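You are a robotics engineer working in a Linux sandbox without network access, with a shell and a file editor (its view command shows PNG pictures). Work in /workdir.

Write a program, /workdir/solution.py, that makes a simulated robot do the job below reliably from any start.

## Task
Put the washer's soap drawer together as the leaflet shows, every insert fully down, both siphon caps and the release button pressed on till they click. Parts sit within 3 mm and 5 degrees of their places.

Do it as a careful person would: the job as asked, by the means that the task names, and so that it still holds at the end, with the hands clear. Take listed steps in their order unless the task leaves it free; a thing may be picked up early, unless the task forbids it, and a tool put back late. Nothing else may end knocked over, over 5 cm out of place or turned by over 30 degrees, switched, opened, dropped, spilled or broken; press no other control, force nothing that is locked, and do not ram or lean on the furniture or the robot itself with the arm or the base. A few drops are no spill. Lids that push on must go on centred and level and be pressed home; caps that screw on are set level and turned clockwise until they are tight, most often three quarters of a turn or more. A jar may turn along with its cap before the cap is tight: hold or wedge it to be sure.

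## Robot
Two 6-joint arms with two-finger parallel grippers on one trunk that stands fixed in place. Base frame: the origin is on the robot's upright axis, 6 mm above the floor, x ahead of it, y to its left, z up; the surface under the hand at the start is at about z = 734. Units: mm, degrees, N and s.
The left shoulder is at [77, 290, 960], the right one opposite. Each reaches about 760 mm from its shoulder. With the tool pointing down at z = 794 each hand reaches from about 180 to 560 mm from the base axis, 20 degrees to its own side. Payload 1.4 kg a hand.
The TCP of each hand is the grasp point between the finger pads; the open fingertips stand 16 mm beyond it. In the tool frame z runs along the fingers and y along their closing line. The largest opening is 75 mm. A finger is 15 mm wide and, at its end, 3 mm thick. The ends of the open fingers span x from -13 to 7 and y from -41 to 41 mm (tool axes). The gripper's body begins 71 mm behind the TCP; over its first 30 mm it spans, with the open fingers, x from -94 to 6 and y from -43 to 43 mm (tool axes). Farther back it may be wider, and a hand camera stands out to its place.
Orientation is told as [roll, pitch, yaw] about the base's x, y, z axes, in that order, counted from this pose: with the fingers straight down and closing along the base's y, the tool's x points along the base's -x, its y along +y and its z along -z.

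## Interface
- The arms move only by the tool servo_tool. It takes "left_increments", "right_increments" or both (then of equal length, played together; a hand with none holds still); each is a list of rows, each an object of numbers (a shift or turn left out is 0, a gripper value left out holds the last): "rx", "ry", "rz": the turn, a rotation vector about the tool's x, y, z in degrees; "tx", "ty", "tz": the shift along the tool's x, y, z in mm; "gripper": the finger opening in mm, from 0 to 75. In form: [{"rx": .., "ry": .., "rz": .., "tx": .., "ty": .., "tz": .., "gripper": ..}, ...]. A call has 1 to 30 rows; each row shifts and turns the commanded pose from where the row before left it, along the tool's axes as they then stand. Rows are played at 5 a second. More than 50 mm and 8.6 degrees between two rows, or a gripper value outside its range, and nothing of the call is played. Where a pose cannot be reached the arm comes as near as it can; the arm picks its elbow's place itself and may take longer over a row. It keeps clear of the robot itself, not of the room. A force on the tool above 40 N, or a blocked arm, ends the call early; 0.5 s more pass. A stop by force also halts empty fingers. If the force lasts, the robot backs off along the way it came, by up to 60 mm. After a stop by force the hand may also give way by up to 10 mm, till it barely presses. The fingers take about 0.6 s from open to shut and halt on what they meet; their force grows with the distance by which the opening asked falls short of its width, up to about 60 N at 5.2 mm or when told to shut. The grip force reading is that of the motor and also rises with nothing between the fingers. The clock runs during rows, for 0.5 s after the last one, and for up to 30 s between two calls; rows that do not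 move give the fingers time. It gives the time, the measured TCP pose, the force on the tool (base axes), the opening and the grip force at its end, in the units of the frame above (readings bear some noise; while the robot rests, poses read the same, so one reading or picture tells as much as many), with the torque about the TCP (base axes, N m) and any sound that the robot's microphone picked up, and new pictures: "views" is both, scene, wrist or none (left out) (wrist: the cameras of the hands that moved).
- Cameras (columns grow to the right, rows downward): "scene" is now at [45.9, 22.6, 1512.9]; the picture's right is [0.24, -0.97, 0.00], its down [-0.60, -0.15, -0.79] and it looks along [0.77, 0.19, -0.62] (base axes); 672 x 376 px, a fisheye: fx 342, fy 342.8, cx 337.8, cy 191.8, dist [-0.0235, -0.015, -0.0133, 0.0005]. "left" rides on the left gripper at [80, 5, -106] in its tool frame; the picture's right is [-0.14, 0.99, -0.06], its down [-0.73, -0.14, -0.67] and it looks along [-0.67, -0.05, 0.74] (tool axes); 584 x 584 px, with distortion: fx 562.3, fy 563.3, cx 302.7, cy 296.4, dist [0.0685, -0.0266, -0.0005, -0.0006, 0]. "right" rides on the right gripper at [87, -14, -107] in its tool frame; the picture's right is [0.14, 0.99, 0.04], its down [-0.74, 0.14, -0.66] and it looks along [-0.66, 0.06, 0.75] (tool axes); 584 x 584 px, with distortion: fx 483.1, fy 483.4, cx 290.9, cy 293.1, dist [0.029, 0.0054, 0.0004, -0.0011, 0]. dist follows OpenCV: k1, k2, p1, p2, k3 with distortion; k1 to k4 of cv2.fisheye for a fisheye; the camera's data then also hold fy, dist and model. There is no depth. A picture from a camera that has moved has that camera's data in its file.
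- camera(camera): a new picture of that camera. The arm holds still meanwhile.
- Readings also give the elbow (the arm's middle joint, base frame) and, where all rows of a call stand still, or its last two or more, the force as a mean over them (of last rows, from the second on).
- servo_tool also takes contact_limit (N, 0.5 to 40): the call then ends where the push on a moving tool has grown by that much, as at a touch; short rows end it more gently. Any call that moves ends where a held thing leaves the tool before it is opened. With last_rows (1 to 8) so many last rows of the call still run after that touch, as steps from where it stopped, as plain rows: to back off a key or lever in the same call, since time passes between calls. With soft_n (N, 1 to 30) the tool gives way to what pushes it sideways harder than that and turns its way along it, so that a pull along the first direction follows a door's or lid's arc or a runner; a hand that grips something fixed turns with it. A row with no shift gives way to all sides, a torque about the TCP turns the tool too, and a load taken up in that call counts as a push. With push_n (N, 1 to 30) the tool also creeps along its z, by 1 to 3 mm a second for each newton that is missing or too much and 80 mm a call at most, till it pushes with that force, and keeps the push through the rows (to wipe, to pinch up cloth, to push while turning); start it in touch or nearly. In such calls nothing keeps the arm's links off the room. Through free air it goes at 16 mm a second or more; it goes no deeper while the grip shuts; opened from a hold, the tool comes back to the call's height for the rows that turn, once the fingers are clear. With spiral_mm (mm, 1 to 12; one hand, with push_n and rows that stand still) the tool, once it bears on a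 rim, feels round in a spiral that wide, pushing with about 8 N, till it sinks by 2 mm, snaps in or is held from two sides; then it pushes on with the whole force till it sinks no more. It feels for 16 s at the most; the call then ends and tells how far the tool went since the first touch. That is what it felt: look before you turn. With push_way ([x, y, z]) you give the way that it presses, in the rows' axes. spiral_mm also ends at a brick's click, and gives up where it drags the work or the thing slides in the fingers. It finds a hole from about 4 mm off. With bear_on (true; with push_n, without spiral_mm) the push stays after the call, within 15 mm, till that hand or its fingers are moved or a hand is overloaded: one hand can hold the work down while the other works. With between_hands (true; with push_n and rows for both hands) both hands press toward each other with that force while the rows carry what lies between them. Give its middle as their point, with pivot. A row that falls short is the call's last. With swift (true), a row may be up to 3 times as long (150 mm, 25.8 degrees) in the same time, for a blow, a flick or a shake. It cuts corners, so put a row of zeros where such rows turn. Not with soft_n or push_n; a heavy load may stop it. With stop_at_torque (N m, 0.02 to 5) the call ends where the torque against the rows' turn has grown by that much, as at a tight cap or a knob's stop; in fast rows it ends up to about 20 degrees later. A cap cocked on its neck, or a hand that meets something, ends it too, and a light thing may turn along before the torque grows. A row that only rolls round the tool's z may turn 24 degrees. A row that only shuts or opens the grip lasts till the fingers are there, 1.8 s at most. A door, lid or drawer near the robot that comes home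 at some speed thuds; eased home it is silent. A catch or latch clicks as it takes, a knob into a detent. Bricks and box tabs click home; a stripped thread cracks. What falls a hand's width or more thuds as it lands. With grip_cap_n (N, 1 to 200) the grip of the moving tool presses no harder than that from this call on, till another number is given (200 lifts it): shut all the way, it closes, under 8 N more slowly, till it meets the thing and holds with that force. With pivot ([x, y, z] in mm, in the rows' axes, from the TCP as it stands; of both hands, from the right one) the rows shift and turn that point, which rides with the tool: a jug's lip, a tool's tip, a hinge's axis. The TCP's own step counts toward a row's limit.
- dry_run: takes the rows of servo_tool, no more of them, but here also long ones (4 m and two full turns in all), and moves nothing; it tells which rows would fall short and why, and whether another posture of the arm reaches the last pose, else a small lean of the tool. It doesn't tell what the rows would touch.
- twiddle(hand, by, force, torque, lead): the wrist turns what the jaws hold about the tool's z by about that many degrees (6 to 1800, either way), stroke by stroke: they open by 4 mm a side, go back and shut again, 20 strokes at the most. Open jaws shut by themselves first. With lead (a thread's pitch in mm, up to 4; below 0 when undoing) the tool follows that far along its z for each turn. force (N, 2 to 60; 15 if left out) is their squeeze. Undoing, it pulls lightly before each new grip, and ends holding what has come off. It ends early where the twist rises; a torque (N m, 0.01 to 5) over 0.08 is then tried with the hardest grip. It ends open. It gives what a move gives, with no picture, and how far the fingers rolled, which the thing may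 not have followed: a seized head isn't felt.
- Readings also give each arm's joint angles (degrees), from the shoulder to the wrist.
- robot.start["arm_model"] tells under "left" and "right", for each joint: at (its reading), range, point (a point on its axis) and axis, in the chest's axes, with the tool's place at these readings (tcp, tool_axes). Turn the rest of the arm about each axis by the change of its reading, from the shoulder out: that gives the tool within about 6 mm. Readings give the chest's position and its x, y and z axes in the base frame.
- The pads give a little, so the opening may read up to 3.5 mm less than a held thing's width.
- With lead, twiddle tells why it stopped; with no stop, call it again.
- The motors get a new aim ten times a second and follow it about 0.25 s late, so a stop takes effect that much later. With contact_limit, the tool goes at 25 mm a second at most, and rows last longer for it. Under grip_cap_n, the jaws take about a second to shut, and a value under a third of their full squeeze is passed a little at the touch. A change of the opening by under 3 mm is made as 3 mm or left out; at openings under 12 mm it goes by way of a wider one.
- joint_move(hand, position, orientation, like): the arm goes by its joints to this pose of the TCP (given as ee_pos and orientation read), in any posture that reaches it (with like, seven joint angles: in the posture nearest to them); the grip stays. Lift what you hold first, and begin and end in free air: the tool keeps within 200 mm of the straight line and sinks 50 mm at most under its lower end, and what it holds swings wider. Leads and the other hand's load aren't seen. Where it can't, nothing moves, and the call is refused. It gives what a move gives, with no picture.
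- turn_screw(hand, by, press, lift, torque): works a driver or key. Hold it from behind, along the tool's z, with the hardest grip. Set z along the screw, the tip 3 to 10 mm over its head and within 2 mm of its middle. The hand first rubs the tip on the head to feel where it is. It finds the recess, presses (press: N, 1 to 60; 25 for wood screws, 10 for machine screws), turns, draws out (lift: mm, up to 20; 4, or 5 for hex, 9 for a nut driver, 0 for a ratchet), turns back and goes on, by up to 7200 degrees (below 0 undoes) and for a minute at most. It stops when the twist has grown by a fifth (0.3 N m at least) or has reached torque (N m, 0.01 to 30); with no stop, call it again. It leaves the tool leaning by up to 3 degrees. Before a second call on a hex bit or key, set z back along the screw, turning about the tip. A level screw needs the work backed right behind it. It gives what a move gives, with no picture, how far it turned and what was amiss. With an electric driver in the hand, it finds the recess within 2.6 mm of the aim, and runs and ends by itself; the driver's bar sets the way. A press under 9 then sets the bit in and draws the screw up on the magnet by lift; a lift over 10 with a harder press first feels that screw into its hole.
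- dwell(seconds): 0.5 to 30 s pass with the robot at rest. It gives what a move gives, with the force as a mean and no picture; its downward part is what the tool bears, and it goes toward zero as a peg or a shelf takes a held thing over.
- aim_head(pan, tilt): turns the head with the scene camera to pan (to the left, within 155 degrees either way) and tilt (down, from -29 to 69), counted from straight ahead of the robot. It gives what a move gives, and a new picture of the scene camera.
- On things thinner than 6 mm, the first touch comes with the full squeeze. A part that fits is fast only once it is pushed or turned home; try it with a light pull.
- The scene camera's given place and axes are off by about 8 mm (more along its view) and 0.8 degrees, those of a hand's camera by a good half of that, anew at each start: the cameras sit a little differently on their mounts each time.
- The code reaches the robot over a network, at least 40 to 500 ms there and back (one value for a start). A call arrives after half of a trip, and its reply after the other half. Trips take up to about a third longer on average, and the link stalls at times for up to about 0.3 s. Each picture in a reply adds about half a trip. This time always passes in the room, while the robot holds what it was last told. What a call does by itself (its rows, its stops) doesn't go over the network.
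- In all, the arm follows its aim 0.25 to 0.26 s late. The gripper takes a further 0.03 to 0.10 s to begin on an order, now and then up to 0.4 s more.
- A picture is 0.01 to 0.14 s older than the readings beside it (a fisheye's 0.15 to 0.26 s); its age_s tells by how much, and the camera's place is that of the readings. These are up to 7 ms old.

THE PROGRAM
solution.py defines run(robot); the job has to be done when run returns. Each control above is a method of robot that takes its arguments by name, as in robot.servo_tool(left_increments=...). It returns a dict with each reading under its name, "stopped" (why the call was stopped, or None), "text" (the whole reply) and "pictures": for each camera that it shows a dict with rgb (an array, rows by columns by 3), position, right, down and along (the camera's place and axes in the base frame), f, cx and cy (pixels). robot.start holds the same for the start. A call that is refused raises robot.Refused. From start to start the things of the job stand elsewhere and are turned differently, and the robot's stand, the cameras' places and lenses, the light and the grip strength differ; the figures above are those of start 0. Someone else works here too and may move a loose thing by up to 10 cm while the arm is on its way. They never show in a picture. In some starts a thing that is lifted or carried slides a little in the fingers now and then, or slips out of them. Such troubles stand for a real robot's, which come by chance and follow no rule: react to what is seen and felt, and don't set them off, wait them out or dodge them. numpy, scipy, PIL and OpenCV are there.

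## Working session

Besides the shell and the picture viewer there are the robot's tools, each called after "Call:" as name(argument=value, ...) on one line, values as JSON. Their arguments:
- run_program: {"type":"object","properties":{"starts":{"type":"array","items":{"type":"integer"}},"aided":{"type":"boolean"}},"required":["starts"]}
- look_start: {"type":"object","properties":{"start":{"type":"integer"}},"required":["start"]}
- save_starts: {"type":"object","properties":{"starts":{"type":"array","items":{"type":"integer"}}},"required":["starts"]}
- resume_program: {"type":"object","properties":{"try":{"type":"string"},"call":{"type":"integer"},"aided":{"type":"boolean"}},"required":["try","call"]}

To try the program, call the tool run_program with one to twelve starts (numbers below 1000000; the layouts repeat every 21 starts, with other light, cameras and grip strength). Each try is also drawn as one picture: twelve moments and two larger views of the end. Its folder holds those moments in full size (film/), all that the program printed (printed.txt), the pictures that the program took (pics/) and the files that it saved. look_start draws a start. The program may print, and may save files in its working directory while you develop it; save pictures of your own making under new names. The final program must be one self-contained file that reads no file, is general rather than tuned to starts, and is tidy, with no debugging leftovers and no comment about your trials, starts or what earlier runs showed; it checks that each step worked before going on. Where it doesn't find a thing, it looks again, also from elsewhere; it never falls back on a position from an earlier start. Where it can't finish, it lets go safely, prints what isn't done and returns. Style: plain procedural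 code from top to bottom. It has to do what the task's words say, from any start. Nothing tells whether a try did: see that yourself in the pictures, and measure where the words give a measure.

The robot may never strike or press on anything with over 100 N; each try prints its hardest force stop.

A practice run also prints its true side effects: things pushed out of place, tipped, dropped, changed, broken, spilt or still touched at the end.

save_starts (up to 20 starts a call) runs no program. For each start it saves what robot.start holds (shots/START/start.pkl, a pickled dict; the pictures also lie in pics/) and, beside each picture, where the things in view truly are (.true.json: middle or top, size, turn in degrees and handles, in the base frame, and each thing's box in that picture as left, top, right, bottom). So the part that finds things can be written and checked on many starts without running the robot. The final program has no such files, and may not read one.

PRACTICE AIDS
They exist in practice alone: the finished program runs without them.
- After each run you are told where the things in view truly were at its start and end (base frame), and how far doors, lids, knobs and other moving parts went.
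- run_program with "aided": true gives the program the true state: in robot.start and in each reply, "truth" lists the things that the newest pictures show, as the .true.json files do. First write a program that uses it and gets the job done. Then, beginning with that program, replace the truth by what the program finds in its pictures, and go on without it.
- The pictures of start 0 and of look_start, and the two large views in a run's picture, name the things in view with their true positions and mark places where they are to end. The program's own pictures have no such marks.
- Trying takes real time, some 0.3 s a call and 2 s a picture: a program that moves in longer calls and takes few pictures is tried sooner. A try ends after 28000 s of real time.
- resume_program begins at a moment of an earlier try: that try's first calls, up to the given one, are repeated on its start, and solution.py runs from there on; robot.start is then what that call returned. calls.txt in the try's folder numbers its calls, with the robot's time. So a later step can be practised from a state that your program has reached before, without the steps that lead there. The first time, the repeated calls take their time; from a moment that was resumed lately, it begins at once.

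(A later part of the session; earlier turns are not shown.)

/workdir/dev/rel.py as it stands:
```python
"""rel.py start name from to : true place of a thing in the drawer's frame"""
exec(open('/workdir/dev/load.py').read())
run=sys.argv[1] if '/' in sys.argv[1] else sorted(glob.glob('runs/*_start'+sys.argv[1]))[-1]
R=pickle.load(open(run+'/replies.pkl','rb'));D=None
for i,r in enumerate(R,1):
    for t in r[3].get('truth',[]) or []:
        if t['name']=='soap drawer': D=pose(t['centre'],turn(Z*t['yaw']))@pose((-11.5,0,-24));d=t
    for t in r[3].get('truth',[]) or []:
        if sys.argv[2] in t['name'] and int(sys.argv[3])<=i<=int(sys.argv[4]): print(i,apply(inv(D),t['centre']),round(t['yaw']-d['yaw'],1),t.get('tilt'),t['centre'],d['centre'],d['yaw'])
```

```bash
cd /workdir && cat src/d_plan.py src/e_arm.py
```

```text
# ---------------------------------------------------------------------------
# Planning: the room that an arm needs, and which grips lead to a part's place
# ---------------------------------------------------------------------------
PINCH = np.array([0.5, 0.0, 9.5])
FINGERTIP = 16.0
WIDE_OPEN = 75.0
OVER_DRAWER = 64.0
STAND_OFF = pose(-60 * Z)
SPARES = (26, 18, 12, 8)
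FINGER_BALLS = np.array([(x, r, z, r) for z, r, row in (
    (14, 2, (4.5, -0.5, -5.5)), (8, 2.7, (4, -3.5, -11)), (1, 3.3, (3, -4, -11, -18)), (-7, 4.2, (2, -7, -15, -23)),
    (-17, 6, (0, -10, -20, -30)), (-29, 8.5, (-2, -14, -26, -38)), (-45, 12, (-6, -26, -48)),
    (-58, 13, (-7, -32, -60, -82))) for x in row])
HAND_BALLS = np.array([(x, y, -82, 17) for x in (-10, -44, -78) for y in (-31, 0, 31)]
                      + [(-44, 0, -118, 33), (-44, 0, -166, 48), (20, 0, -115, 12), (50, 0, -115, 12)])
TRUNK = make_shape([(-150, 160, -520, 520, 0, 860), (-150, 110, -380, 380, 0, 1010)], spacing=300)
HANDY_SPOTS = ((330, 0), (340, -140), (340, 140), (380, -300), (380, 300))
GRIP_ANGLES = np.arange(0, 360, 5)
REGRIP_COST = {"cap": 3, "button": 3, "grille": 3, "strainer": 3, "panel": 6, "divider": 10, "gate": 10}

ARMS = {hand: {} for hand in HANDS}
WORLD = {"parts": [], "views": [], "sightings": [], "tints": {}, "sounds": []}


def hand_balls(hand, gap):
    """Balls (x, y, z, radius) that fill a hand, in its tool frame, the fingertips first."""
    fingers = FINGER_BALLS + (0, gap / 2, 0, 0)
    both = np.stack([fingers, fingers * (1, -1, 1, 1)], 1).reshape(-1, 4)
    return np.vstack([both, HAND_BALLS, np.r_[apply(ARMS[hand]["mount"], (0, 0, -8)), 21]])


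def placed_balls(tools, balls):
    centres = balls[..., :3] @ np.swapaxes(tools[..., :3, :3], -1, -2) + tools[..., None, :3, 3]
    return np.concatenate([centres, np.broadcast_to(balls[..., 3:], centres.shape[:-1] + (1,))], -1)


def arm_balls(hand, q, gap=WIDE_OPEN):
    """Balls that fill a whole arm with what it holds, in the base frame."""
    heading = turn(Z * q[0])
    shoulder = np.array([60, 300 * SIDE[hand], 960]) + heading @ (20, 0, 0)
    elbow = shoulder + heading @ turn(Y * q[1]) @ (0, 0, 264)
    wrist = elbow + heading @ turn(Y * (q[1] + q[2] - 90)) @ (245, 0, 60)
    balls = hand_balls(hand, gap)
    held = ARMS[hand].get("held")
    if held:
        points = KINDS[held["kind"]]["shape"]["points"]
        points = apply(held["in_hand"], points[::len(points) // 40 + 1])
        balls = np.vstack([balls, np.c_[points, np.ones(len(points))]])
    return np.vstack([placed_balls(forward(hand, q), balls), np.c_[np.linspace(wrist, elbow, 6), np.full(6, 48)]])


def box_distance(boxes, points):
    distance = FAR
    for box in boxes:
        beyond = np.maximum(box[::2] - points, points - box[1::2])
        distance = np.minimum(distance, norm(np.maximum(beyond, 0), axis=-1) + np.minimum(beyond.max(-1), 0))
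    return distance


def clearances(balls, obstacles):
    """The free space round each ball, counted up to 40 mm. Obstacles are pairs of shape and pose."""
    free = np.full(balls.shape[:-1], 40.0)
    for shape, place in obstacles:
        boxes = np.vstack([shape["boxes"]] + [(x - r, x + r, y - r, y + r, a, b) for x, y, r, a, b in shape["rounds"]])
        corners = apply(place, shape["points"])
        reach = balls[..., 3:] + 40
        near = ((balls[..., :3] + reach > corners.min(0)) & (balls[..., :3] - reach < corners.max(0))).all(-1)
        distance = box_distance(boxes, apply(inv(place), balls[near][:, :3])) - balls[near][:, 3]
        free[near] = np.minimum(free[near], distance)
    return free


def ball_gap(some, others):
    return (norm(some[:, None, :3] - others[:, :3], axis=-1) - some[:, None, 3] - others[:, 3]).min()


def others_than(part):
    return [other for other in WORLD["parts"] if other is not part and other["pose"] is not None]


def shapes_besides(part=None):
    return [(KINDS[other["kind"]]["shape"], other["pose"]) for other in others_than(part)]


def things_besides(part):
    return [(DRAWER, WORLD["drawer"]), (FIXTURES, WORLD["board"])] + shapes_besides(part)


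def screens_for(part):
    """What may hide a part."""
    return things_besides(part) + [(BOARD, WORLD["board"])]


def obstacles_besides(part=None):
    """All that stands about, except the given part, what the hands hold and the foot of the leaflet's stand."""
    return things_besides(part) + [(LEAFLET, WORLD["leaflet"] @ pose(30 * Z)), (TRUNK, np.eye(4))]


def ground_height(points):
    local = apply(inv(WORLD["board"]), points)[..., :2]
    on_board = ((local > BOARD_BOX[0:4:2]) & (local < BOARD_BOX[1:4:2])).all(-1)
    in_drawer = (np.abs(apply(inv(WORLD["drawer"]), points)[..., :2]) < DRAWER_BOXES[0][1:4:2]).all(-1)
    return WORLD["board"][2, 3] - BOARD_THICKNESS * ~on_board + DRAWER_BOXES[0][5] * in_drawer


def resting(shape, point, rotation):
    """The pose of a shape that rests on the ground with its middle over the point."""
    points = shape["points"] @ rotation.T
    position = point - (points.min(0) + points.max(0)) / 2
    position[2] = ground_height(point) - points[:, 2].min()
    return pose(position, rotation)


def posture_cost(hand, tools):
    """How awkward tool poses are for an arm; infinite where it cannot take them."""
    q = np.nan_to_num(inverse(hand, tools), nan=999.0)
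    room = np.minimum(q - ARMS[hand]["offsets"] - JOINT_LOW, JOINT_HIGH - q + ARMS[hand]["offsets"]).min(-1)
    bend = np.minimum(q[..., 2], q[..., 2] - ARMS[hand]["offsets"][2])
    cost = ((np.maximum(12 - room, 0) / 6) ** 2 + (np.maximum(60 - bend, 0) / 14) ** 2
            + (q[..., 4] / 60) ** 2 + (np.maximum(q[..., 2] - 125, 0) / 15) ** 2)
    wary = placed_balls(tools, np.c_[[WRIST_IN_TOOL, (-44, 0, -82), PINCH, ARMS[hand]["mount"][:3, 3]], (85, 90, 70, 48)])
    off_trunk = (box_distance(TRUNK["boxes"], wary[..., :3]) > wary[..., 3]).all(-1) & (wary[..., 0, 0] > 240)
    return np.where((room > 3) & (bend > 32) & (q[..., 2] < 138) & off_trunk, cost, np.inf)


def grip_table(hand, kind):
    """All grips of a kind of part: tool poses in the part's frame, their widths and their costs."""
    tables = KINDS[kind].setdefault("tables", {})
    if hand not in tables:
        tools, widths, costs = [], [], []
        for point, closing, width, reluctance in KINDS[kind]["grips"]:
            for y in (closing, -closing):
                for angle in GRIP_ANGLES:
                    z = turn(y * angle) @ (X if closing[2] else -Z)
                    tools.append(pose(point, np.array([np.cross(y, z), y, z]).T) @ pose(-PINCH))
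                    widths.append(width)
                    costs.append(reluctance)
        balls = placed_balls(np.array(tools), np.array([hand_balls(hand, width + 3) for width in widths]))
        free = clearances(balls, [(shape, np.eye(4)) for shape in [KINDS[kind]["shape"], *KINDS[kind].get("keep off", ())]]).min(-1)
        tables[hand] = np.array(tools), np.array(widths, float), np.where(free > 1, costs, np.inf)
    return tables[hand]


def straddling(tools, spare):
    """Where tools stand while their fingers are so much wider than the part. If the closing line slopes, the lower
    finger goes no deeper than it will be when shut, and from above the fingertips lie evenly on both sides."""
    across, result = unit(tools[..., :3, 1] * (1, 1, 0)), tools.copy()
    result[..., :3, 3] -= (FINGERTIP - PINCH[2]) * across * (across * tools[..., :3, 2]).sum(-1, keepdims=True)
    result[..., 2, 3] += spare / 2 * np.abs(tools[..., 2, 1])
    return result


def room_cost(hand, tools, gaps, obstacles):
    """How cramped tool poses are; infinite where the hand would touch something. Fingertips may touch the ground."""
    shapes = {gap: hand_balls(hand, gap) for gap in set(gaps)}
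    balls = placed_balls(tools, np.array([shapes[gap] for gap in gaps]))
    above = clearances(balls, [(GROUND, WORLD["board"])]) + 8 * (np.arange(balls.shape[1]) < 20)
    free = np.minimum(clearances(balls, obstacles), above).min(-1)
    return np.where(free > 1.5, (np.maximum(8 - free, 0) / 3) ** 2 + np.maximum(25 - free, 0) / 50, np.inf)


def grip_costs(hand, kind, places, obstacles, height, spare, tilt_weight):
    """Costs (places by grips) of holding a part at these places, coming from so high above
    with the fingers so much wider than the part."""
    (grips, widths, own_costs), costs = grip_table(hand, kind), []
    for batch in batches(places, 16):
        tools = batch[:, None] @ grips
        tilt = np.degrees(np.arccos(np.clip(-tools[..., 2, 2], -1, 1)))
        cost = own_costs + tilt_weight * (tilt / 30) ** 2 + 200 / spare * tools[..., 2, 1] ** 2
        cost[(tilt > 62) | (np.abs(tools[..., 2, 1]) > 0.68)] = np.inf
        for above in (0, height):
            live = np.isfinite(cost)
            cost[live] += 0.5 * posture_cost(hand, pose(Z * above) @ tools[live])
        live = np.isfinite(cost)
        if live.any():
            gaps = np.minimum(np.broadcast_to(widths, cost.shape)[live] + spare, WIDE_OPEN)
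            cost[live] += room_cost(hand, straddling(tools[live], spare), gaps, obstacles)
        costs.append(cost)
    return np.vstack(costs)


def stops_for(part, rests):
    """Level places with room round them for setting a part down: for each, all poses that look the same."""
    kind = KINDS[part["kind"]]
    corner = np.array([180.0, -520.0, 0.0])
    grid = corner + 10 * np.moveaxis(np.indices((50, 105, 1)), 0, -1)[:, :, 0]
    grid[..., 2] = heights = ground_height(grid)
    balls = np.stack([np.concatenate([grid + height * Z, np.full((50, 105, 1), 20)], -1) for height in (8, 35, 60)])
    step = ndimage.maximum_filter(heights, 3) > ndimage.minimum_filter(heights, 3)
    room = np.minimum(clearances(balls, obstacles_besides(part)).min(0) + 20, 25 * ndimage.distance_transform_edt(~step))
    middles, stops = grid[10:40, 10:95].reshape(-1, 3), []
    for rest in rests:
        standing = abs(rest[2, 2]) > 0.9
        for yaw in ALL_TURNS[:24 // len(kind["alike"])] if standing else ALL_TURNS:
            rotation = yaw[:3, :3] @ rest
            footprint = np.unique(np.round((kind["shape"]["points"] - kind["shape"]["middle"]) @ rotation[:2].T / 10), axis=0)
            cells = np.round((middles - corner)[:, None, :2] / 10 + footprint).astype(int)
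            free = room[cells[..., 0], cells[..., 1]].min(1)
            merit = 3 * free - 1000 * (free < 20)
            for index in {np.argmax(merit - norm(middles[:, :2] - spot, axis=1)) for spot in HANDY_SPOTS}:
                stops.append(resting(kind["shape"], middles[index], rotation)
                             @ np.array(kind["alike"] if standing or len(kind["alike"]) < 3 else HALF_TURNS))
    return stops


def levelled(kind, place):
    """A round part's pose, spun about its axis till its y is level."""
    if KINDS[kind]["alike"] is not ALL_TURNS:
        return place
    return place @ pose(rotation=turn(Z * np.degrees(np.arctan2(place[2, 1], place[2, 0]))))


def plan_taking(part):
    """Poses in which a part may be thought to lie, and the costs (hands by spares by poses by grips) of taking it so.
    Shutting fingers bring a part into line, so one that rolls may be taken askew and one that is far off leaning."""
    kind, place, widths = part["kind"], levelled(part["kind"], part["pose"]), grip_table("left", part["kind"])[1]
    pivot, spins, starts, costs = apply(place, KINDS[kind]["shape"]["middle"]), KINDS[kind]["alike"], [], []
    if spins is ALL_TURNS and abs(place[2, 2]) < 0.3:
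        spins, skews = FINE_TURNS, [(angle * Z, abs(angle) / 3.5) for angle in (0, -14, 14, -28, 28)]
    else:
        pivot, skews = apply(place, KINDS[kind]["grips"][0][0]), [(-angle * Y, angle) for angle in (0, 7, 14)]
    for skew, reluctance in skews:
        if all(reluctance + 2 < some.min() for some in costs):
            starts.append(nudged(place, np.r_[0, 0, 0, skew], pivot) @ spins)
            costs.append(np.array([[grip_costs(hand, kind, starts[-1], obstacles_besides(part), 30, spare, 0.3) + reluctance
                                    + (14 / max(spare - reluctance, 1)) ** 2 - 0.29 for spare in SPARES] for hand in HANDS]))
    costs = np.concatenate(costs, 2)
    for hand, grip in part.get("bad grips", ()):
        costs[HANDS.index(hand), :, :, widths == widths[grip]] += 0.7
    return np.vstack(starts), costs


def plan_regrips(part, onward, targets, aside):
    """Lower the costs (hands by grips) of going on with a part where setting it down and taking it anew is cheaper,
    and note those places in the targets. A part that is only put aside is done with when it is far from here."""
    kind, grips = part["kind"], grip_table("left", part["kind"])[0]
    is_round = KINDS[kind]["alike"] is ALL_TURNS
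    stops = stops_for(part, KINDS[kind]["rests"] if is_round else [UPRIGHT])
    places, stop_of = np.vstack(stops), np.repeat(np.arange(len(stops)), [len(stop) for stop in stops])
    picking = np.array([grip_costs(hand, kind, places, obstacles_besides(part), 30, 20, 0.3) for hand in HANDS])
    # A stout part rights itself when it is let go leaning a little.
    leans = np.arange(-2, 3) if is_round or kind == "strainer" else np.zeros(1, int)
    neighbours = np.array([np.roll(np.arange(len(grips)).reshape(-1, len(GRIP_ANGLES)), -lean, -1).ravel() for lean in leans])
    putting = np.array([picking[..., some] + 0.25 * lean ** 2 for lean, some in zip(leans, neighbours)])
    for _ in range(1 if aside else 4):
        from_stop = np.array([0.0 if aside and norm((stop[0] - part["pose"])[:2, 3]) > 150 else np.inf for stop in stops])
        np.minimum.at(from_stop, stop_of, (picking + onward[:, None]).min((0, 2)))
        by_stop = putting.min(0) + from_stop[stop_of][:, None] + REGRIP_COST[kind]
        for h, g in np.argwhere(by_stop.min(1) < onward - 1e-6):
            best = by_stop[h, :, g].argmin()
            leaning = grips[neighbours[putting[:, h, best, g].argmin(), g]]
            onward[h, g], targets[h, g] = by_stop[h, best, g], places[best] @ leaning @ inv(grips[g])


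def plan_hand_over(kind, taking, onward):
    """The cheapest way to pass a part from hand to hand in the air, for the costs (hands by grips) of taking it
    and of going on with it: that cost, the first hand's index, both grips and the part's pose."""
    grips, widths, _ = grip_table("left", kind)
    meetings = np.array([pose((400, 0, WORLD["board"][2, 3] + 190), rotation) @ pose(-KINDS[kind]["shape"]["middle"])
                         for rotation in Rotation.random(1500, 0).as_matrix()])
    best = np.inf, 0, 0, 0, None
    for h, hands in enumerate((HANDS, HANDS[::-1])):
        choices = [], []
        for hand, costs, ways in zip(hands, (taking[h], onward[1 - h]), choices):
            some = np.arange(0, len(costs), 3) + costs.reshape(-1, 3).argmin(1)
            for g in some[np.argsort(costs[some])[:30]]:
                tools = meetings @ grips[g]
                cost = costs[g] + (posture_cost(hand, tools) + posture_cost(hand, tools @ STAND_OFF)) / 2
< truncated lines 269-290 >
...2, len(grips), 4, 4))
    if step:
        seats, rise = WORLD["drawer"] @ pose(step["seat"]) @ alike, OVER_DRAWER - step["seat"][2]
        seating = np.array([grip_costs(hand, kind, pose(4 * Z) @ seats, obstacles, rise, 7, 1.5) for hand in HANDS])
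        tips_below = (placed_balls(grips, FINGER_BALLS) @ (0, 0, 1, -1)).min(-1) < 0
        direct, targets = np.where(tips_below, np.inf, seating.min(1)), seats[seating.argmin(1)]
    least, onward = taking.min((1, 2)), direct.copy()
    if (least + direct).min() > REGRIP_COST[kind] + 1:
        plan_regrips(part, onward, targets, not step)

    def move(h, g, start, spare):
        return {"hand": HANDS[h], "grip": g, "opening": min(widths[g] + spare, WIDE_OPEN), "start": start,
                "target": targets[h, g], "final": onward[h, g] == direct[h, g]}

    cost, (h, g), passed_on = (least + onward).min(), np.unravel_index((least + onward).argmin(), least.shape), None
    if cost > 2 * MAKESHIFT:
        passing = plan_hand_over(kind, least, onward)
        if passing[0] < cost + MAKESHIFT:
            cost, h, g = passing[:3]
            passed_on = move(1 - h, *passing[3:], SPARES[0])
    spare, start = np.unravel_index(taking[h, :, :, g].argmin(), taking.shape[1:3])
    log("  plan cost", cost)
    return dict(move(h, g, starts[start], SPARES[spare]), passed_on=passed_on) if np.isfinite(cost) else None


# ---------------------------------------------------------------------------
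# Moving. The joints are springs with dry friction, so each is commanded
# a little beyond where it should stop; that lead is learnt along the way.
# ---------------------------------------------------------------------------
STIFFNESS = np.radians([80.0, 80.0, 80.0, 10.0, 10.0, 10.0])
FIRST_LEADS = np.array([[-0.3, -1.6, -1.0, -0.5, -0.75, -0.8], [0.35, 1.2, 0.6, 0.65, 0.8, 0.8]])
SLOW_FRICTION = np.array([1, 1.35, 1, 1, 1, 1])
SHOULDER = np.eye(6)[1]
# An arm's errors: joint offsets, sag of the joints under load, the camera's mount, the arm's base.
ERROR_SPREADS = np.array([2, 2, 2, 3, 3, 3] + [0.1, 0.15, 0.15, 1, 1, 0.5] + [4] * 3 + [0.4] * 3 + [2] * 3 + [0.4] * 3)


class Trouble(Exception):
    """A step did not go as planned."""


def weight_torques(hand, q):
    """Roughly the torques (N m) that hold the arm up."""
    def energy(angles):
        elbow = 264 * np.cos(np.radians(angles[1]))
        wrist = elbow + (turn(Y * (angles[1] + angles[2] - 90)) @ (245, 0, 60))[2]
        return 0.00981 * (0.9 * apply(forward(hand, angles), (-40, 0, -100))[2] + wrist + 1.5 * elbow)
    return (np.array([energy(q + step) for step in np.eye(6) * 0.01]) - energy(q)) / np.radians(0.01)


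def model_tool(hand, q, errors=None, torques=None):
    """Where the tool is, by the arm's known errors, when the joints read q."""
    errors = ARMS[hand]["errors"] if errors is None else errors
    torques = weight_torques(hand, q) if torques is None else torques
    return nudged(forward(hand, q + errors[:6] - errors[6:12] * torques), errors[18:], np.array([60, 300 * SIDE[hand], 960]))


def true_tool(hand, q):
    """The same, mended by what the hand's camera saw last if that was near by."""
    tool, (seen_at, step) = model_tool(hand, q), ARMS[hand]["mend"]
    return nudged(tool, step * np.exp(-(norm(tool[:3, 3] - seen_at) / 150) ** 4), seen_at)


def tool_now(hand):
    return true_tool(hand, ARMS[hand]["q"])


def joints_for(hand, tool):
    """The joint readings at which the tool really has this pose, or None."""
    q = inverse(hand, tool) - ARMS[hand]["offsets"]
    for _ in range(3):
        if np.isfinite(q).all():
            q = q + inverse(hand, tool) - inverse(hand, true_tool(hand, q))
    return q if (q > JOINT_LOW + 1).all() and (q < JOINT_HIGH - 1).all() and q[2] > 20 else None


def within_reach(hand, goal):
    """A tool pose, leaning outwards a little where the arm would be too nearly stretched."""
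    across = unit(np.cross(Z, goal[:3, 3] - (60, 300 * SIDE[hand], 0)))
    for lean in range(10):
        tool = nudged(goal, np.r_[0, 0, 0, -lean * across], apply(goal, PINCH))
        q = joints_for(hand, tool)
        if q is not None and q[2] > 32:
            return tool
    return goal


def balls_at(hand, q):
    return arm_balls(hand, q + ARMS[hand]["offsets"], ARMS[hand]["gap"])


def other_hand(hand):
    return HANDS[hand == "left"]


def note_readings(reply):
    WORLD["sounds"] += re.findall(r"snap|click|pop", " ".join(re.findall(r"heard:.*", reply.get("text", ""))))
    for hand in HANDS:
        if hand + "_ee_pos" in reply:
            q = inverse(hand, read_pose(reply, hand))
            ARMS[hand].update(gap=reply[hand + "_finger_gap"], force=np.array(reply[hand + "_ft_force"]))
            if np.isfinite(q).all():
                ARMS[hand]["q"] = q


def jump(robot, hand, tool):
    """A free move by the joints, which also makes the commanded pose known."""
    angles = Rotation.from_matrix(tool[:3, :3] @ DOWN).as_euler("xyz", degrees=True)
    try:
        note_readings(robot.joint_move(hand=hand, position=tool[:3, 3].tolist(), orientation=angles.tolist()))
    except robot.Refused as refusal:
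        raise Trouble(f"a move of the {hand} arm was refused: {refusal}") from refusal
    ARMS[hand].update(aim=inverse(hand, tool), astray=False)


def play(robot, hand, aims, gap=None):
    """Command one set of joint angles after the other."""
    arm, rows = ARMS[hand], []
    for aim in np.clip(aims, JOINT_LOW, JOINT_HIGH):
        whole = inv(forward(hand, arm["aim"])) @ forward(hand, aim)
        count = int(max(norm(whole[:3, 3]) / 47, norm(turn_vector(whole)) / 8.3)) + 1
        tools = [forward(hand, q) for q in np.linspace(arm["aim"], aim, count + 1)]
        for change in (inv(a) @ b for a, b in zip(tools, tools[1:])):
            rows.append(dict(zip(("tx", "ty", "tz", "rx", "ry", "rz"), np.r_[change[:3, 3], turn_vector(change)].tolist())))
        arm["aim"] = aim
    if gap is not None:
        rows[0]["gripper"] = float(np.clip(gap, 0, WIDE_OPEN))
    for first in range(0, len(rows), 30):
        reply = robot.servo_tool(**{hand + "_increments": rows[first:first + 30]})
        note_readings(reply)
        if reply["stopped"] or "out of reach" in reply["text"]:
            arm.update(aim=arm["q"], astray=True)
            raise Trouble(f"the {hand} arm was stopped: {reply['stopped'] or 'out of reach'}")


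def lead_for(hand, change, slow=False):
    """The commands' lead that moves joints the way of the change and leaves the others at rest."""
    down, up = ARMS[hand]["leads"]
    return (up + down) / 2 + (up - down) / 2 * np.sign(change) * (np.abs(change) > 0.15) * (SLOW_FRICTION if slow else 1)


def relax(robot, hand, gap=None):
    """Gently take the tension out of the joints, and set the fingers."""
    tense, slack = ARMS[hand]["aim"], ARMS[hand]["q"] + lead_for(hand, np.zeros(6))
    play(robot, hand, list(np.linspace(tense, slack, int(np.abs(tense - slack).max()) + 2)[1:]) + [slack], gap)


def jog(robot, hand, way):
    """The smallest move of the shoulder, down (1) or up (-1). Tells whether the tool was free to go."""
    before, height = ARMS[hand]["q"], tool_now(hand)[2, 3]
    for extra in (0.85, 1.25, 1.8, 2.5):
        play(robot, hand, [before + lead_for(hand, way * SHOULDER) + way * extra * SHOULDER] * 2)
        if way > 0 and ARMS[hand]["force"][2] > 3:
            break
        if way * (ARMS[hand]["q"] - before)[1] > 0.25:
            return way * (height - tool_now(hand)[2, 3]) > 1.2
    return False


def follow(robot, hand, path, stride=35.0, gap=None, learn=True):
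    """Go through the joint angles of a path, the tool by about the stride (mm) a row."""
    arm = ARMS[hand]
    corners, aims = [arm["q"]] + list(path), []
    for start, end in zip(corners, corners[1:]):
        sweep = jacobian(hand, (start + end) / 2) @ (end - start)
        count = int(max(norm(sweep[:3]) / stride, norm(sweep[3:]) / min(7.5, stride / 2))) + 1
        aims += list(np.linspace(start, end, count + 1)[1 if aims else 0:] + lead_for(hand, end - start, not learn))
    play(robot, hand, aims + aims[-1:] * 2, gap)
    if learn:
        for joint in np.flatnonzero(np.abs(corners[-1] - corners[-2]) > 1):
            way = int(corners[-1][joint] > corners[-2][joint])
            surprise = arm["aim"][joint] - arm["q"][joint] - arm["leads"][way, joint]
            arm["leads"][way, joint] += 0.3 * np.clip(surprise, -0.7, 0.7)


def go_straight(robot, hand, goal, stride=10.0, learn=False):
    start = tool_now(hand)
    step = difference(goal, start, start[:3, 3])
    shares = np.linspace(0, 1, int(norm(step[:3]) / 25) + 2)[1:]
    path = [joints_for(hand, nudged(start, step * share, start[:3, 3])) for share in shares]
    if path[-1] is None:
        raise Trouble(f"the {hand} hand cannot reach its goal")
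    follow(robot, hand, [q for q in path if q is not None], stride, learn=learn)


def point_slopes(hand, point):
    """The Jacobian of a point that rides with the tool."""
    slopes = jacobian(hand, ARMS[hand]["q"] + ARMS[hand]["offsets"])
    slopes[:3] += np.cross(np.radians(slopes[3:].T), tool_now(hand)[:3, :3] @ point).T
    return slopes


def lead_for_force(hand, point, force):
    """The commands' lead with which a point of the tool exerts a force (N)."""
    return np.degrees(point_slopes(hand, point)[:3].T @ force) / 1000 / STIFFNESS


def wrist_change(hand, goal, point, lowered=False, axes=np.eye(3)):
    """The change of the wrist's joints that brings a point of the tool in line, along the third of the axes, with its
    place in the goal pose, and the miss that it mends. If the shoulder is yet to lower the tool, its arc is allowed for."""
    here, both = tool_now(hand), np.kron(np.eye(2), axes.T)
    slopes, miss = both @ point_slopes(hand, point), both @ difference(goal, here, apply(here, point))
    rows, joints = ([0, 1, 5, 2], [3, 4, 5, 1]) if lowered else ([0, 1, 5], [3, 4, 5])
    change = np.r_[0, 0, 0, np.linalg.lstsq(slopes[np.ix_(rows, joints)], miss[rows], rcond=0.01)[0][:3]]
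    return change, miss - slopes[:, 1] * miss[2] / slopes[2, 1] if lowered else miss


def nudge_wrist(robot, hand, change, boost, extra=0.0):
    """Turn the wrist's joints a little. The boost grows for those that lag."""
    before, way = ARMS[hand]["q"], np.sign(change) * (np.abs(change) > (1, 1, 1, 0.06, 0.08, 0.25))
    sides = (way > 0).astype(int), np.arange(6)
    change = np.clip(change, -2, 2) * np.abs(way)
    play(robot, hand, [before + change + lead_for(hand, way) + way * boost[sides] + extra] * 2)
    boost[sides] += 0.8 * np.clip(way * (before + change - ARMS[hand]["q"]), -0.3, 0.5)


def settle(robot, hand, goal, point=PINCH, tolerance=1.0, lowered=False, axes=np.eye(3), tries=7):
    """Bring a point of the tool over its place in the goal pose. The large joints move in jerks,
    so this is left to the wrist."""
    boost = np.zeros((2, 6))
    for _ in range(tries):
        change, miss = wrist_change(hand, goal, point, lowered, axes)
        if norm(miss[:2]) < tolerance and abs(miss[5]) < tolerance:
            break
        nudge_wrist(robot, hand, change, boost)


def raised(hand, q, height):
    """Joint angles with the tool so much higher, leaning outwards as far as the wrist needs it."""
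    tool, across = forward(hand, q), turn(Z * q[0]) @ Y
    for lean in range(0, 60, 4):
        high = inverse(hand, nudged(tool, np.r_[height * Z, -lean * across], tool[:3, 3]))
        if (high > np.minimum(q, JOINT_LOW + 3) - 0.1).all() and (high < np.maximum(q, JOINT_HIGH - 3) + 0.1).all() \
                and high[2] > min(q[2] - 1, 30):
            return high
    return q - (0, height / 8, 0, 0, 0, 0)


def path_room(hand, path, obstacles):
    """The least free space of an arm along a path of joint angles."""
    poses = np.vstack([np.linspace(a, b, int(np.abs((b - a) * (2, 2, 2, 1, 1, 0.6)).max() / 3) + 2)
                       for a, b in zip(path, path[1:])])
    balls = np.vstack([balls_at(hand, q) for q in poses])
    other = balls_at(other_hand(hand), ARMS[other_hand(hand)]["q"])
    return clearances(balls, obstacles + [(GROUND, WORLD["board"])]).min(), ball_gap(balls, other)


def parked(hand):
    return inverse(hand, pose((270, 450 * SIDE[hand], 980), DOWN))


def get_clear(robot, hand):
    """After a stop, go up into free air and make the commanded pose known again. The other arm gives way if it must."""
    try:
        rise(robot, hand, 70)
    except Trouble:
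        other = other_hand(hand)
        follow(robot, other, [raised(other, ARMS[other]["q"], 30) + (12 * SIDE[other], 0, 0, 0, 0, 0)], 10, learn=False)
        rise(robot, hand, 40)
    jump(robot, hand, forward(hand, np.clip(ARMS[hand]["q"], JOINT_LOW + 2, JOINT_HIGH - 2)))


def travel(robot, hand, goal, gap=None, yielding=True):
    """Go to these joint angles over all that stands in the way; the other arm makes room if it must."""
    if goal is None:
        raise Trouble(f"the {hand} hand cannot reach its goal")
    if ARMS[hand]["astray"]:
        get_clear(robot, hand)
    start, obstacles, choices = ARMS[hand]["q"], obstacles_besides(), []
    wanted = min(18, path_room(hand, [start] * 2, obstacles)[0] - 3, path_room(hand, [goal] * 2, obstacles)[0] - 3)
    least = 30 if norm((forward(hand, goal) - forward(hand, start))[:2]) < 50 else 85
    for height, drawn_in in ((least, 0), (110, 0), (140, 0), (100, 25), (180, 0), (150, 45), (60, 0)):
        ends = [raised(hand, q, max(WORLD["board"][2, 3] + height - (balls_at(hand, q) @ (0, 0, 1, -1)).min(), 0))
                for q in (start, goal)]
        over = [ends[0], (ends[0] + ends[1]) / 2 + drawn_in * np.array([0, -1, 1, 0, 0, 0]), ends[1]]
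        path = [start] + over + [goal]
        room, apart = path_room(hand, path, obstacles)
        choices.append((min(room - wanted, path_room(hand, over, obstacles)[0] - 18, FAR if yielding else apart - 30), apart, path))
        if choices[-1][0] >= 0:
            break
    margin, apart, path = max(choices, key=lambda choice: choice[0])
    if margin < -15:
        raise Trouble(f"there is no free way for the {hand} hand")
    if apart < 30 and yielding and norm(goal - parked(hand)) > 1:
        travel(robot, other_hand(hand), parked(other_hand(hand)))
    follow(robot, hand, [q for before, q in zip(path, path[1:]) if np.abs(q - before).max() > 0.01] or [goal], gap=gap)


def come_over(robot, hand, goal, height, gap=None):
    """Travel to so high above a tool pose, leaning if it is not to be reached otherwise."""
    high, low = joints_for(hand, shifted(goal, height * Z)), joints_for(hand, goal)
    travel(robot, hand, raised(hand, low, height) if high is None and low is not None else high, gap)


def rise(robot, hand, height, stride=10.0):
    """Lift the tool straight up."""
    q = ARMS[hand]["q"]
    follow(robot, hand, [raised(hand, q, h) for h in np.linspace(0, height, int(height / 25) + 2)[1:]], stride, learn=False)
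```

```bash
cd /workdir && cat dev/sum.sh; for s in 2031 2036; do echo == $s; grep -E "PLAN|TROUBLE|RESULT|lined up|on rim|lift" runs/032_start$s/log.txt | cut -c1-150 | awk '/PLAN front panel/{f=1} f' | head -50; done
```

```text
#!/bin/bash
# sum.sh [runprefix] : brief summary of a batch
p=${1:-$(ls -d /workdir/runs/* | tail -1 | xargs basename | cut -d_ -f1)}
for d in /workdir/runs/${p}_*; do echo "== $(basename $d) plans $(grep -c PLAN $d/log.txt) lineups $(( $(grep -c 'lined up' $d/log.txt)/2 )) rims $(grep -c "on rim" $d/log.txt) results $(grep -c RESULT $d/log.txt)"; grep -E "${2:-TROUBLE|!! }" $d/log.txt | grep -v "None \['heard: snap'\]" | cut -c1-170; done
== 2031
509/115 PLAN front panel panel left False False 40.0 [-15, -15] [548.6 243.3 752.1] [386.8 298.2 739.3]
518/116 lift [-1.3  0.8 -3.5]
520/116 TROUBLE the left arm was stopped: stopped in row 23 (left hand): the held thing left the tool; the commanded pose is now the measured one
520/116 TROUBLE the panel is not where it should be
531/120 PLAN front panel panel left True False 40.0 [-25, -25] [383.2 295.4 739.3] [511.1  15.2 752.1]
541/121 lift [-0.3  0.6 -3.7]
549/123 lined up [ 0.7 -0.3  0.  -0.6 -0.3 -0.1] [ 0.1 -0.2  2.1 -0.1  0.5  0.1]
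559/125 lined up [ 0.8 -0.6  0.  -0.7 -0.6 -0.1] [-0.8 -1.  -0.9 -0.7  0.8  0.1]
564/127   on rim [ -3.7 -12.9  -2.1   4.7   0.8   0.4]
568/129   on rim [  0.3 -11.   -2.3   5.    0.1   0.4]
575/131   on rim [-0.9  0.2 -3.8  7.   0.6  1.1]
582/133   on rim [-1.1  0.2 -3.9  7.   0.6  1.1]
589/135   on rim [-1.2  0.2 -4.   7.   0.5  1. ]
596/137   on rim [-1.3  0.3 -4.   7.1  0.5  0.9]
602/137 lift [-0.6  0.5 -4.3]
613/139 lined up [ 1.  -0.8  0.  -0.9 -0.3 -0. ] [-1.2 -1.5 -2.2 -0.5  1.1 -0. ]
621/141 lined up [-0.3  0.1  0.  -0.6 -0.5 -0. ] [ 0.5  0.7  1.7 -0.3  0.5  0. ]
626/143   on rim [ -3.3 -13.1  -1.7   4.5   0.7   0.3]
632/145   on rim [ -0.4 -11.7  -1.6   4.4   0.5   0.4]
638/147   on rim [-1.3  0.1 -3.3  5.8  0.9  1.1]
644/149   on rim [-1.5  0.1 -3.5  5.4  1.   1.1]
652/151   on rim [-1.7  0.1 -3.5  5.2  1.1  1. ]
659/153   on rim [-1.8  0.1 -3.4  5.2  1.1  0.9]
665/153 lift [ 0.3  0.3 -2.6]
671/155 lined up [-0.5 -0.4  0.  -0.2 -0.4 -0.2] [-0.2  0.7  0.7 -0.4  0.2  0.2]
681/157 lined up [ 0.8 -0.4  0.  -0.5 -0.8 -0.1] [ 0.1 -0.1  2.7 -0.5  0.4  0. ]
685/159   on rim [ -2.8 -13.7  -1.8   4.2   0.6   0.3]
691/161   on rim [ -1.8 -13.1  -1.8   4.3   0.3   0.3]
699/163   on rim [-2.2  0.1 -3.8  5.7  0.7  1.1]
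705/165   on rim [-2.   0.2 -3.4  5.7  0.8  1. ]
711/167   on rim [-2.1  0.2 -3.4  5.6  0.8  0.9]
719/169   on rim [-2.3  0.1 -3.6  5.1  1.   0.9]
725/169 lift [-1.4  1.2 -2.6]
733/171 lined up [ 1.3 -1.   0.  -0.5 -1.1  0. ] [ 0.7  1.   9.4 -0.3 -0.2 -0. ]
742/173 lined up [-2.7  2.4  0.  -0.1 -1.2 -0. ] [ 4.6  5.3 11.5 -0.2 -0.6  0. ]
746/175   on rim [ 0.8 -9.3  2.1  4.2 -0.1  0.3]
752/177   on rim [ -7.3 -17.6  -2.    3.8   1.6   0.4]
758/179   on rim [ -1.5 -10.3  -2.1   5.    0.6   0.6]
765/181   on rim [-1.9  0.3 -2.7  6.8  0.9  1.3]
771/183   on rim [-2.   0.3 -2.8  6.7  0.9  1.2]
778/185   on rim [-2.2  0.3 -2.8  6.6  0.9  1.2]
784/185 lift [-1.7  1.5 -3.4]
791/187 lined up [-0.6  0.5 -0.  -0.6 -0.2 -0.2] [ 0.7  0.9  0.9 -0.1  0.5  0.2]
800/189 lined up [ 0.4 -0.4  0.  -0.3 -0.8 -0.2] [-0.3 -0.3  0.5 -0.7  0.3  0.2]
805/191   on rim [ -4.1 -13.8  -2.6   4.2   0.5   0.5]
811/193   on rim [ -0.7 -10.1  -2.8   4.8   0.1   0.6]
817/195   on rim [-1.7  0.3 -3.9  6.4  0.5  1.2]
823/197   on rim [-1.6  0.4 -3.7  6.5  0.5  1.2]
829/199   on rim [-1.8  0.4 -3.8  6.4  0.5  1.2]
835/201   on rim [-1.8  0.4 -3.8  6.4  0.5  1.1]
== 2036
540/133 PLAN front panel panel left True False 40.0 [-20, -20] [567.8 195.1 758.1] [487.5  31.1 758.7]
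549/134 lift [-0.7  0.2 -3.8]
556/136 lined up [ 1.2 -0.   0.  -0.5 -0.8  0.1] [ 0.2 -0.8  1.6 -0.6  0.4 -0.2]
560/138 lined up [-0.2  0.6  0.  -0.3 -0.6  0. ] [ 0.9  0.7  1.8 -0.4  0.2 -0. ]
564/140   on rim [ -3.  -12.   -1.8   4.3   0.4   0.3]
568/142   on rim [  1.2 -10.6  -2.1   4.4  -0.4   0.1]
584/144 RESULT front panel 0.63 [-0.3 -0.3  0.3  0.   0.1 -0. ] []
```

```bash
cd /workdir && awk -F/ '$1>=626 && $1<=664' runs/032_start2031/log.txt | grep -v drawer | cut -c1-130; python dev/rel.py runs/032_start2031 "front panel" 620 665; awk -F/ '$1>=835' runs/032_start2031/log.txt | grep -E "PLAN|TROUBLE|RESULT|lined up|on rim|lift" | cut -c1-130
```

```text
626/143 in hand 2 0.64 756 [ 3.8  0.4  2.8  0.  -1.6  0. ]
626/143   on rim [ -3.3 -13.1  -1.7   4.5   0.7   0.3]
627/143   feel 2.5 [  2.8 -13.4  -1.4   4.5  -0.1   0.1] [-3.6  4.1  3.9]
628/143   feel 3.7 [  4.  -13.8  -1.3   4.4  -0.1   0.1] [-7.5  7.5  3.2]
629/143   feel 4.9 [  4.8 -13.5  -0.9   4.5  -0.1   0.1] [-5.3  7.3  3.7]
630/143   land 1.1 [  1.4 -13.1  -1.5   4.4   0.4   0.2] [-2.4  2.1  4.2]
632/145 in hand 2 0.67 746 [ 3.6  0.4  3.5  0.  -1.6  0. ]
632/145   on rim [ -0.4 -11.7  -1.6   4.4   0.5   0.4]
633/145   feel 2.5 [-2.  -3.6 -1.4  5.7  0.7  1. ] [-5.6  4.8  1.5]
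634/145   feel 3.7 [-3.3  3.2 -1.5  6.8  0.9  1.5] [-6.6  4.6  1.1]
635/145   feel 4.9 [-3.8  3.9 -1.3  6.9  1.   1.7] [-8.5  4.   2.3]
636/145   land 1.1 [-2.8  1.9 -2.2  6.6  1.   1.3] [-4.3  2.3  3.2]
638/147 in hand 2 0.63 725 [ 3.6  0.3  3.3  0.  -0.7  0. ]
638/147   on rim [-1.3  0.1 -3.3  5.8  0.9  1.1]
639/147   feel 2.5 [-0.9  0.7 -2.9  5.8  0.9  1.2] [-6.2  5.1  3.8]
640/147   feel 3.7 [-0.8  1.4 -2.6  5.9  0.8  1.2] [-6.7  4.1  2.1]
641/147   feel 4.9 [-0.6  1.6 -2.3  6.   0.8  1.3] [-9.2  5.8  2.1]
642/147   land 1.1 [-1.   0.1 -3.2  5.6  1.   1.1] [-2.9  1.6  4.2]
644/149 in hand 2 0.62 725 [ 3.6  0.3  3.5  0.  -0.5  0. ]
644/149   on rim [-1.5  0.1 -3.5  5.4  1.   1.1]
645/149   feel 2.5 [-0.9  0.5 -3.2  5.5  1.   1.1] [-7.6  5.5  2. ]
646/149   feel 3.7 [ 0.1  0.6 -2.8  5.5  1.   1.1] [-6.4  4.5  3.2]
647/149   feel 4.9 [ 0.4  0.9 -2.6  5.6  0.9  1.1] [-9.5  8.3  2.8]
648/149   land 1.1 [-0.7 -0.6 -3.7  5.3  1.1  1. ] [-5.7  4.2  3.8]
649/149   land 1.1 [-1.2 -0.3 -3.8  5.3  1.1  1. ] [-6.1  3.7  2. ]
650/149   land 1.45 [-1.2 -0.2 -3.8  5.3  1.1  1. ] [-2.6  2.   3.7]
652/151 in hand 2 0.62 726 [ 3.7  0.3  3.4  0.  -0.4  0. ]
652/151   on rim [-1.7  0.1 -3.5  5.2  1.1  1. ]
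653/151   feel 2.5 [-0.4 -0.1 -3.1  5.3  1.   0.9] [-7.4  5.9  3.2]
654/151   feel 3.7 [ 0.2  0.6 -2.7  5.4  0.9  1. ] [-3.3  3.8  4.1]
655/151   feel 4.9 [ 1.   0.6 -2.3  5.5  0.8  0.9] [-8.4  6.6  2.9]
656/151   land 1.1 [-0.2 -0.7 -3.1  5.1  1.1  0.8] [-4.2  3.9  2.2]
657/151   land 1.45 [-1.2 -0.  -3.3  5.1  1.2  0.9] [-1.6  1.5  4.1]
659/153 in hand 2 0.62 726 [ 3.7  0.3  3.4 -0.  -0.5  0. ]
659/153   on rim [-1.8  0.1 -3.4  5.2  1.1  0.9]
660/153   feel 2.5 [-1.   0.5 -3.1  5.2  1.   1. ] [-6.6  6.1  3.9]
661/153   feel 3.7 [-0.   0.8 -2.5  5.3  0.9  1. ] [-5.1  3.4  5. ]
662/153   feel 4.9 [ 0.6  0.8 -2.4  5.3  0.8  1. ] [-8.2  7.2  3.6]
663/153   land 1.1 [-1.6  0.3 -3.3  5.1  1.1  1. ] [-0.7  1.6  4.9]
620 [-123.5  -16.    82. ] 1.0 4 [496.0, 7.0, 834.0] [512.0, -128.0, 776.0] -90.0
621 [-122.5  -15.    82. ] 1.0 4 [497.0, 6.0, 834.0] [512.0, -128.0, 776.0] -90.0
622 [-122.5  -16.    79. ] 1.0 4 [496.0, 6.0, 831.0] [512.0, -128.0, 776.0] -90.0
623 [-122.5  -16.    79. ] 1.0 4 [496.0, 6.0, 831.0] [512.0, -128.0, 776.0] -90.0
624 [-122.5  -16.    79. ] 1.0 4 [496.0, 6.0, 831.0] [512.0, -128.0, 776.0] -90.0
625 [-122.5  -16.    79. ] 1.0 4 [496.0, 6.0, 831.0] [512.0, -128.0, 776.0] -90.0
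626 [-122.5  -16.    79. ] 1.0 4 [496.0, 6.0, 831.0] [512.0, -128.0, 776.0] -90.0
627 [-120.5  -14.    79. ] 1.0 4 [498.0, 4.0, 831.0] [512.0, -128.0, 776.0] -90.0
628 [-120.5  -14.    79. ] 1.0 4 [498.0, 4.0, 831.0] [512.0, -128.0, 776.0] -90.0
629 [-120.5  -14.    79. ] 1.0 4 [498.0, 4.0, 831.0] [512.0, -128.0, 776.0] -90.0
630 [-120.5  -14.    79. ] 1.0 4 [498.0, 4.0, 831.0] [512.0, -128.0, 776.0] -90.0
631 [-120.5  -14.    79. ] 1.0 4 [498.0, 4.0, 831.0] [512.0, -128.0, 776.0] -90.0
632 [-120.5  -14.    79. ] 1.0 4 [498.0, 4.0, 831.0] [512.0, -128.0, 776.0] -90.0
633 [-120.5   -8.    79. ] 1.0 5 [504.0, 4.0, 831.0] [512.0, -128.0, 776.0] -90.0
634 [-120.5   -3.    78. ] 1.0 6 [509.0, 4.0, 830.0] [512.0, -128.0, 776.0] -90.0
635 [-120.5   -3.    78. ] 1.0 6 [509.0, 4.0, 830.0] [512.0, -128.0, 776.0] -90.0
636 [-120.5   -3.    78. ] 1.0 6 [509.0, 4.0, 830.0] [512.0, -128.0, 776.0] -90.0
637 [-120.5   -3.    78. ] 1.0 6 [509.0, 4.0, 830.0] [512.0, -128.0, 776.0] -90.0
638 [-120.5   -3.    78. ] 1.0 6 [509.0, 4.0, 830.0] [512.0, -128.0, 776.0] -90.0
639 [-120.5   -3.    79. ] 1.0 6 [509.0, 4.0, 831.0] [512.0, -128.0, 776.0] -90.0
640 [-120.5   -3.    79. ] 1.0 6 [509.0, 4.0, 831.0] [512.0, -128.0, 776.0] -90.0
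641 [-120.5   -3.    79. ] 1.0 6 [509.0, 4.0, 831.0] [512.0, -128.0, 776.0] -90.0
642 [-120.5   -3.    79. ] 1.0 6 [509.0, 4.0, 831.0] [512.0, -128.0, 776.0] -90.0
643 [-120.5   -3.    79. ] 1.0 6 [509.0, 4.0, 831.0] [512.0, -128.0, 776.0] -90.0
644 [-120.5   -3.    79. ] 1.0 6 [509.0, 4.0, 831.0] [512.0, -128.0, 776.0] -90.0
645 [-120.5   -3.    79. ] 1.0 6 [509.0, 4.0, 831.0] [512.0, -128.0, 776.0] -90.0
646 [-120.5   -3.    79. ] 1.0 6 [509.0, 4.0, 831.0] [512.0, -128.0, 776.0] -90.0
647 [-120.5   -3.    79. ] 1.0 6 [509.0, 4.0, 831.0] [512.0, -128.0, 776.0] -90.0
648 [-120.5   -3.    79. ] 1.0 6 [509.0, 4.0, 831.0] [512.0, -128.0, 776.0] -90.0
649 [-120.5   -3.    79. ] 1.0 6 [509.0, 4.0, 831.0] [512.0, -128.0, 776.0] -90.0
650 [-120.5   -3.    79. ] 1.0 6 [509.0, 4.0, 831.0] [512.0, -128.0, 776.0] -90.0
651 [-120.5   -3.    79. ] 1.0 6 [509.0, 4.0, 831.0] [512.0, -128.0, 776.0] -90.0
652 [-120.5   -3.    79. ] 1.0 6 [509.0, 4.0, 831.0] [512.0, -128.0, 776.0] -90.0
653 [-120.5   -3.    79. ] 1.0 6 [509.0, 4.0, 831.0] [512.0, -128.0, 776.0] -90.0
654 [-120.5   -3.    79. ] 1.0 6 [509.0, 4.0, 831.0] [512.0, -128.0, 776.0] -90.0
655 [-120.5   -3.    79. ] 1.0 6 [509.0, 4.0, 831.0] [512.0, -128.0, 776.0] -90.0
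656 [-120.5   -3.    79. ] 1.0 6 [509.0, 4.0, 831.0] [512.0, -128.0, 776.0] -90.0
657 [-120.5   -3.    79. ] 1.0 6 [509.0, 4.0, 831.0] [512.0, -128.0, 776.0] -90.0
658 [-120.5   -3.    79. ] 1.0 6 [509.0, 4.0, 831.0] [512.0, -128.0, 776.0] -90.0
659 [-120.5   -3.    79. ] 1.0 6 [509.0, 4.0, 831.0] [512.0, -128.0, 776.0] -90.0
660 [-120.5   -3.    79. ] 1.0 6 [509.0, 4.0, 831.0] [512.0, -128.0, 776.0] -90.0
661 [-120.5   -3.    79. ] 1.0 6 [509.0, 4.0, 831.0] [512.0, -128.0, 776.0] -90.0
662 [-120.5   -3.    79. ] 1.0 6 [509.0, 4.0, 831.0] [512.0, -128.0, 776.0] -90.0
663 [-120.5   -3.    79. ] 1.0 6 [509.0, 4.0, 831.0] [512.0, -128.0, 776.0] -90.0
664 [-120.5   -3.    79. ] 1.0 6 [509.0, 4.0, 831.0] [512.0, -128.0, 776.0] -90.0
665 [-123.5   -7.    94. ] 1.0 5 [505.0, 7.0, 846.0] [512.0, -128.0, 776.0] -90.0
835/201   on rim [-1.8  0.4 -3.8  6.4  0.5  1.1]
841/201 lift [-0.2  0.7 -4. ]
841/201 TROUBLE the front panel does not go in
854/203 PLAN front panel panel left True False 40.0 [-25, -25] [ 333.5 -141.1  739.6] [511.1  15.2 752.1]
864/204 lift [ 0.   0.5 -4.5]
872/206 lined up [-1.5  0.8  0.  -0.3 -0.3 -0.1] [ 1.5  2.2  3.  -0.   0.1  0. ]
881/208 lined up [-1.5  1.   0.  -0.  -0.8  0. ] [ 1.4  1.9  1.9 -0.6 -0.1 -0. ]
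885/210   on rim [ -3.6 -11.9  -3.1   3.9   0.4   0.3]
890/212   on rim [ -0.4 -11.4  -2.9   4.2  -0.2   0.1]
907/214 RESULT front panel 0.65 [-0.3 -0.3  0.  -0.1  0.2  0.1] []
```

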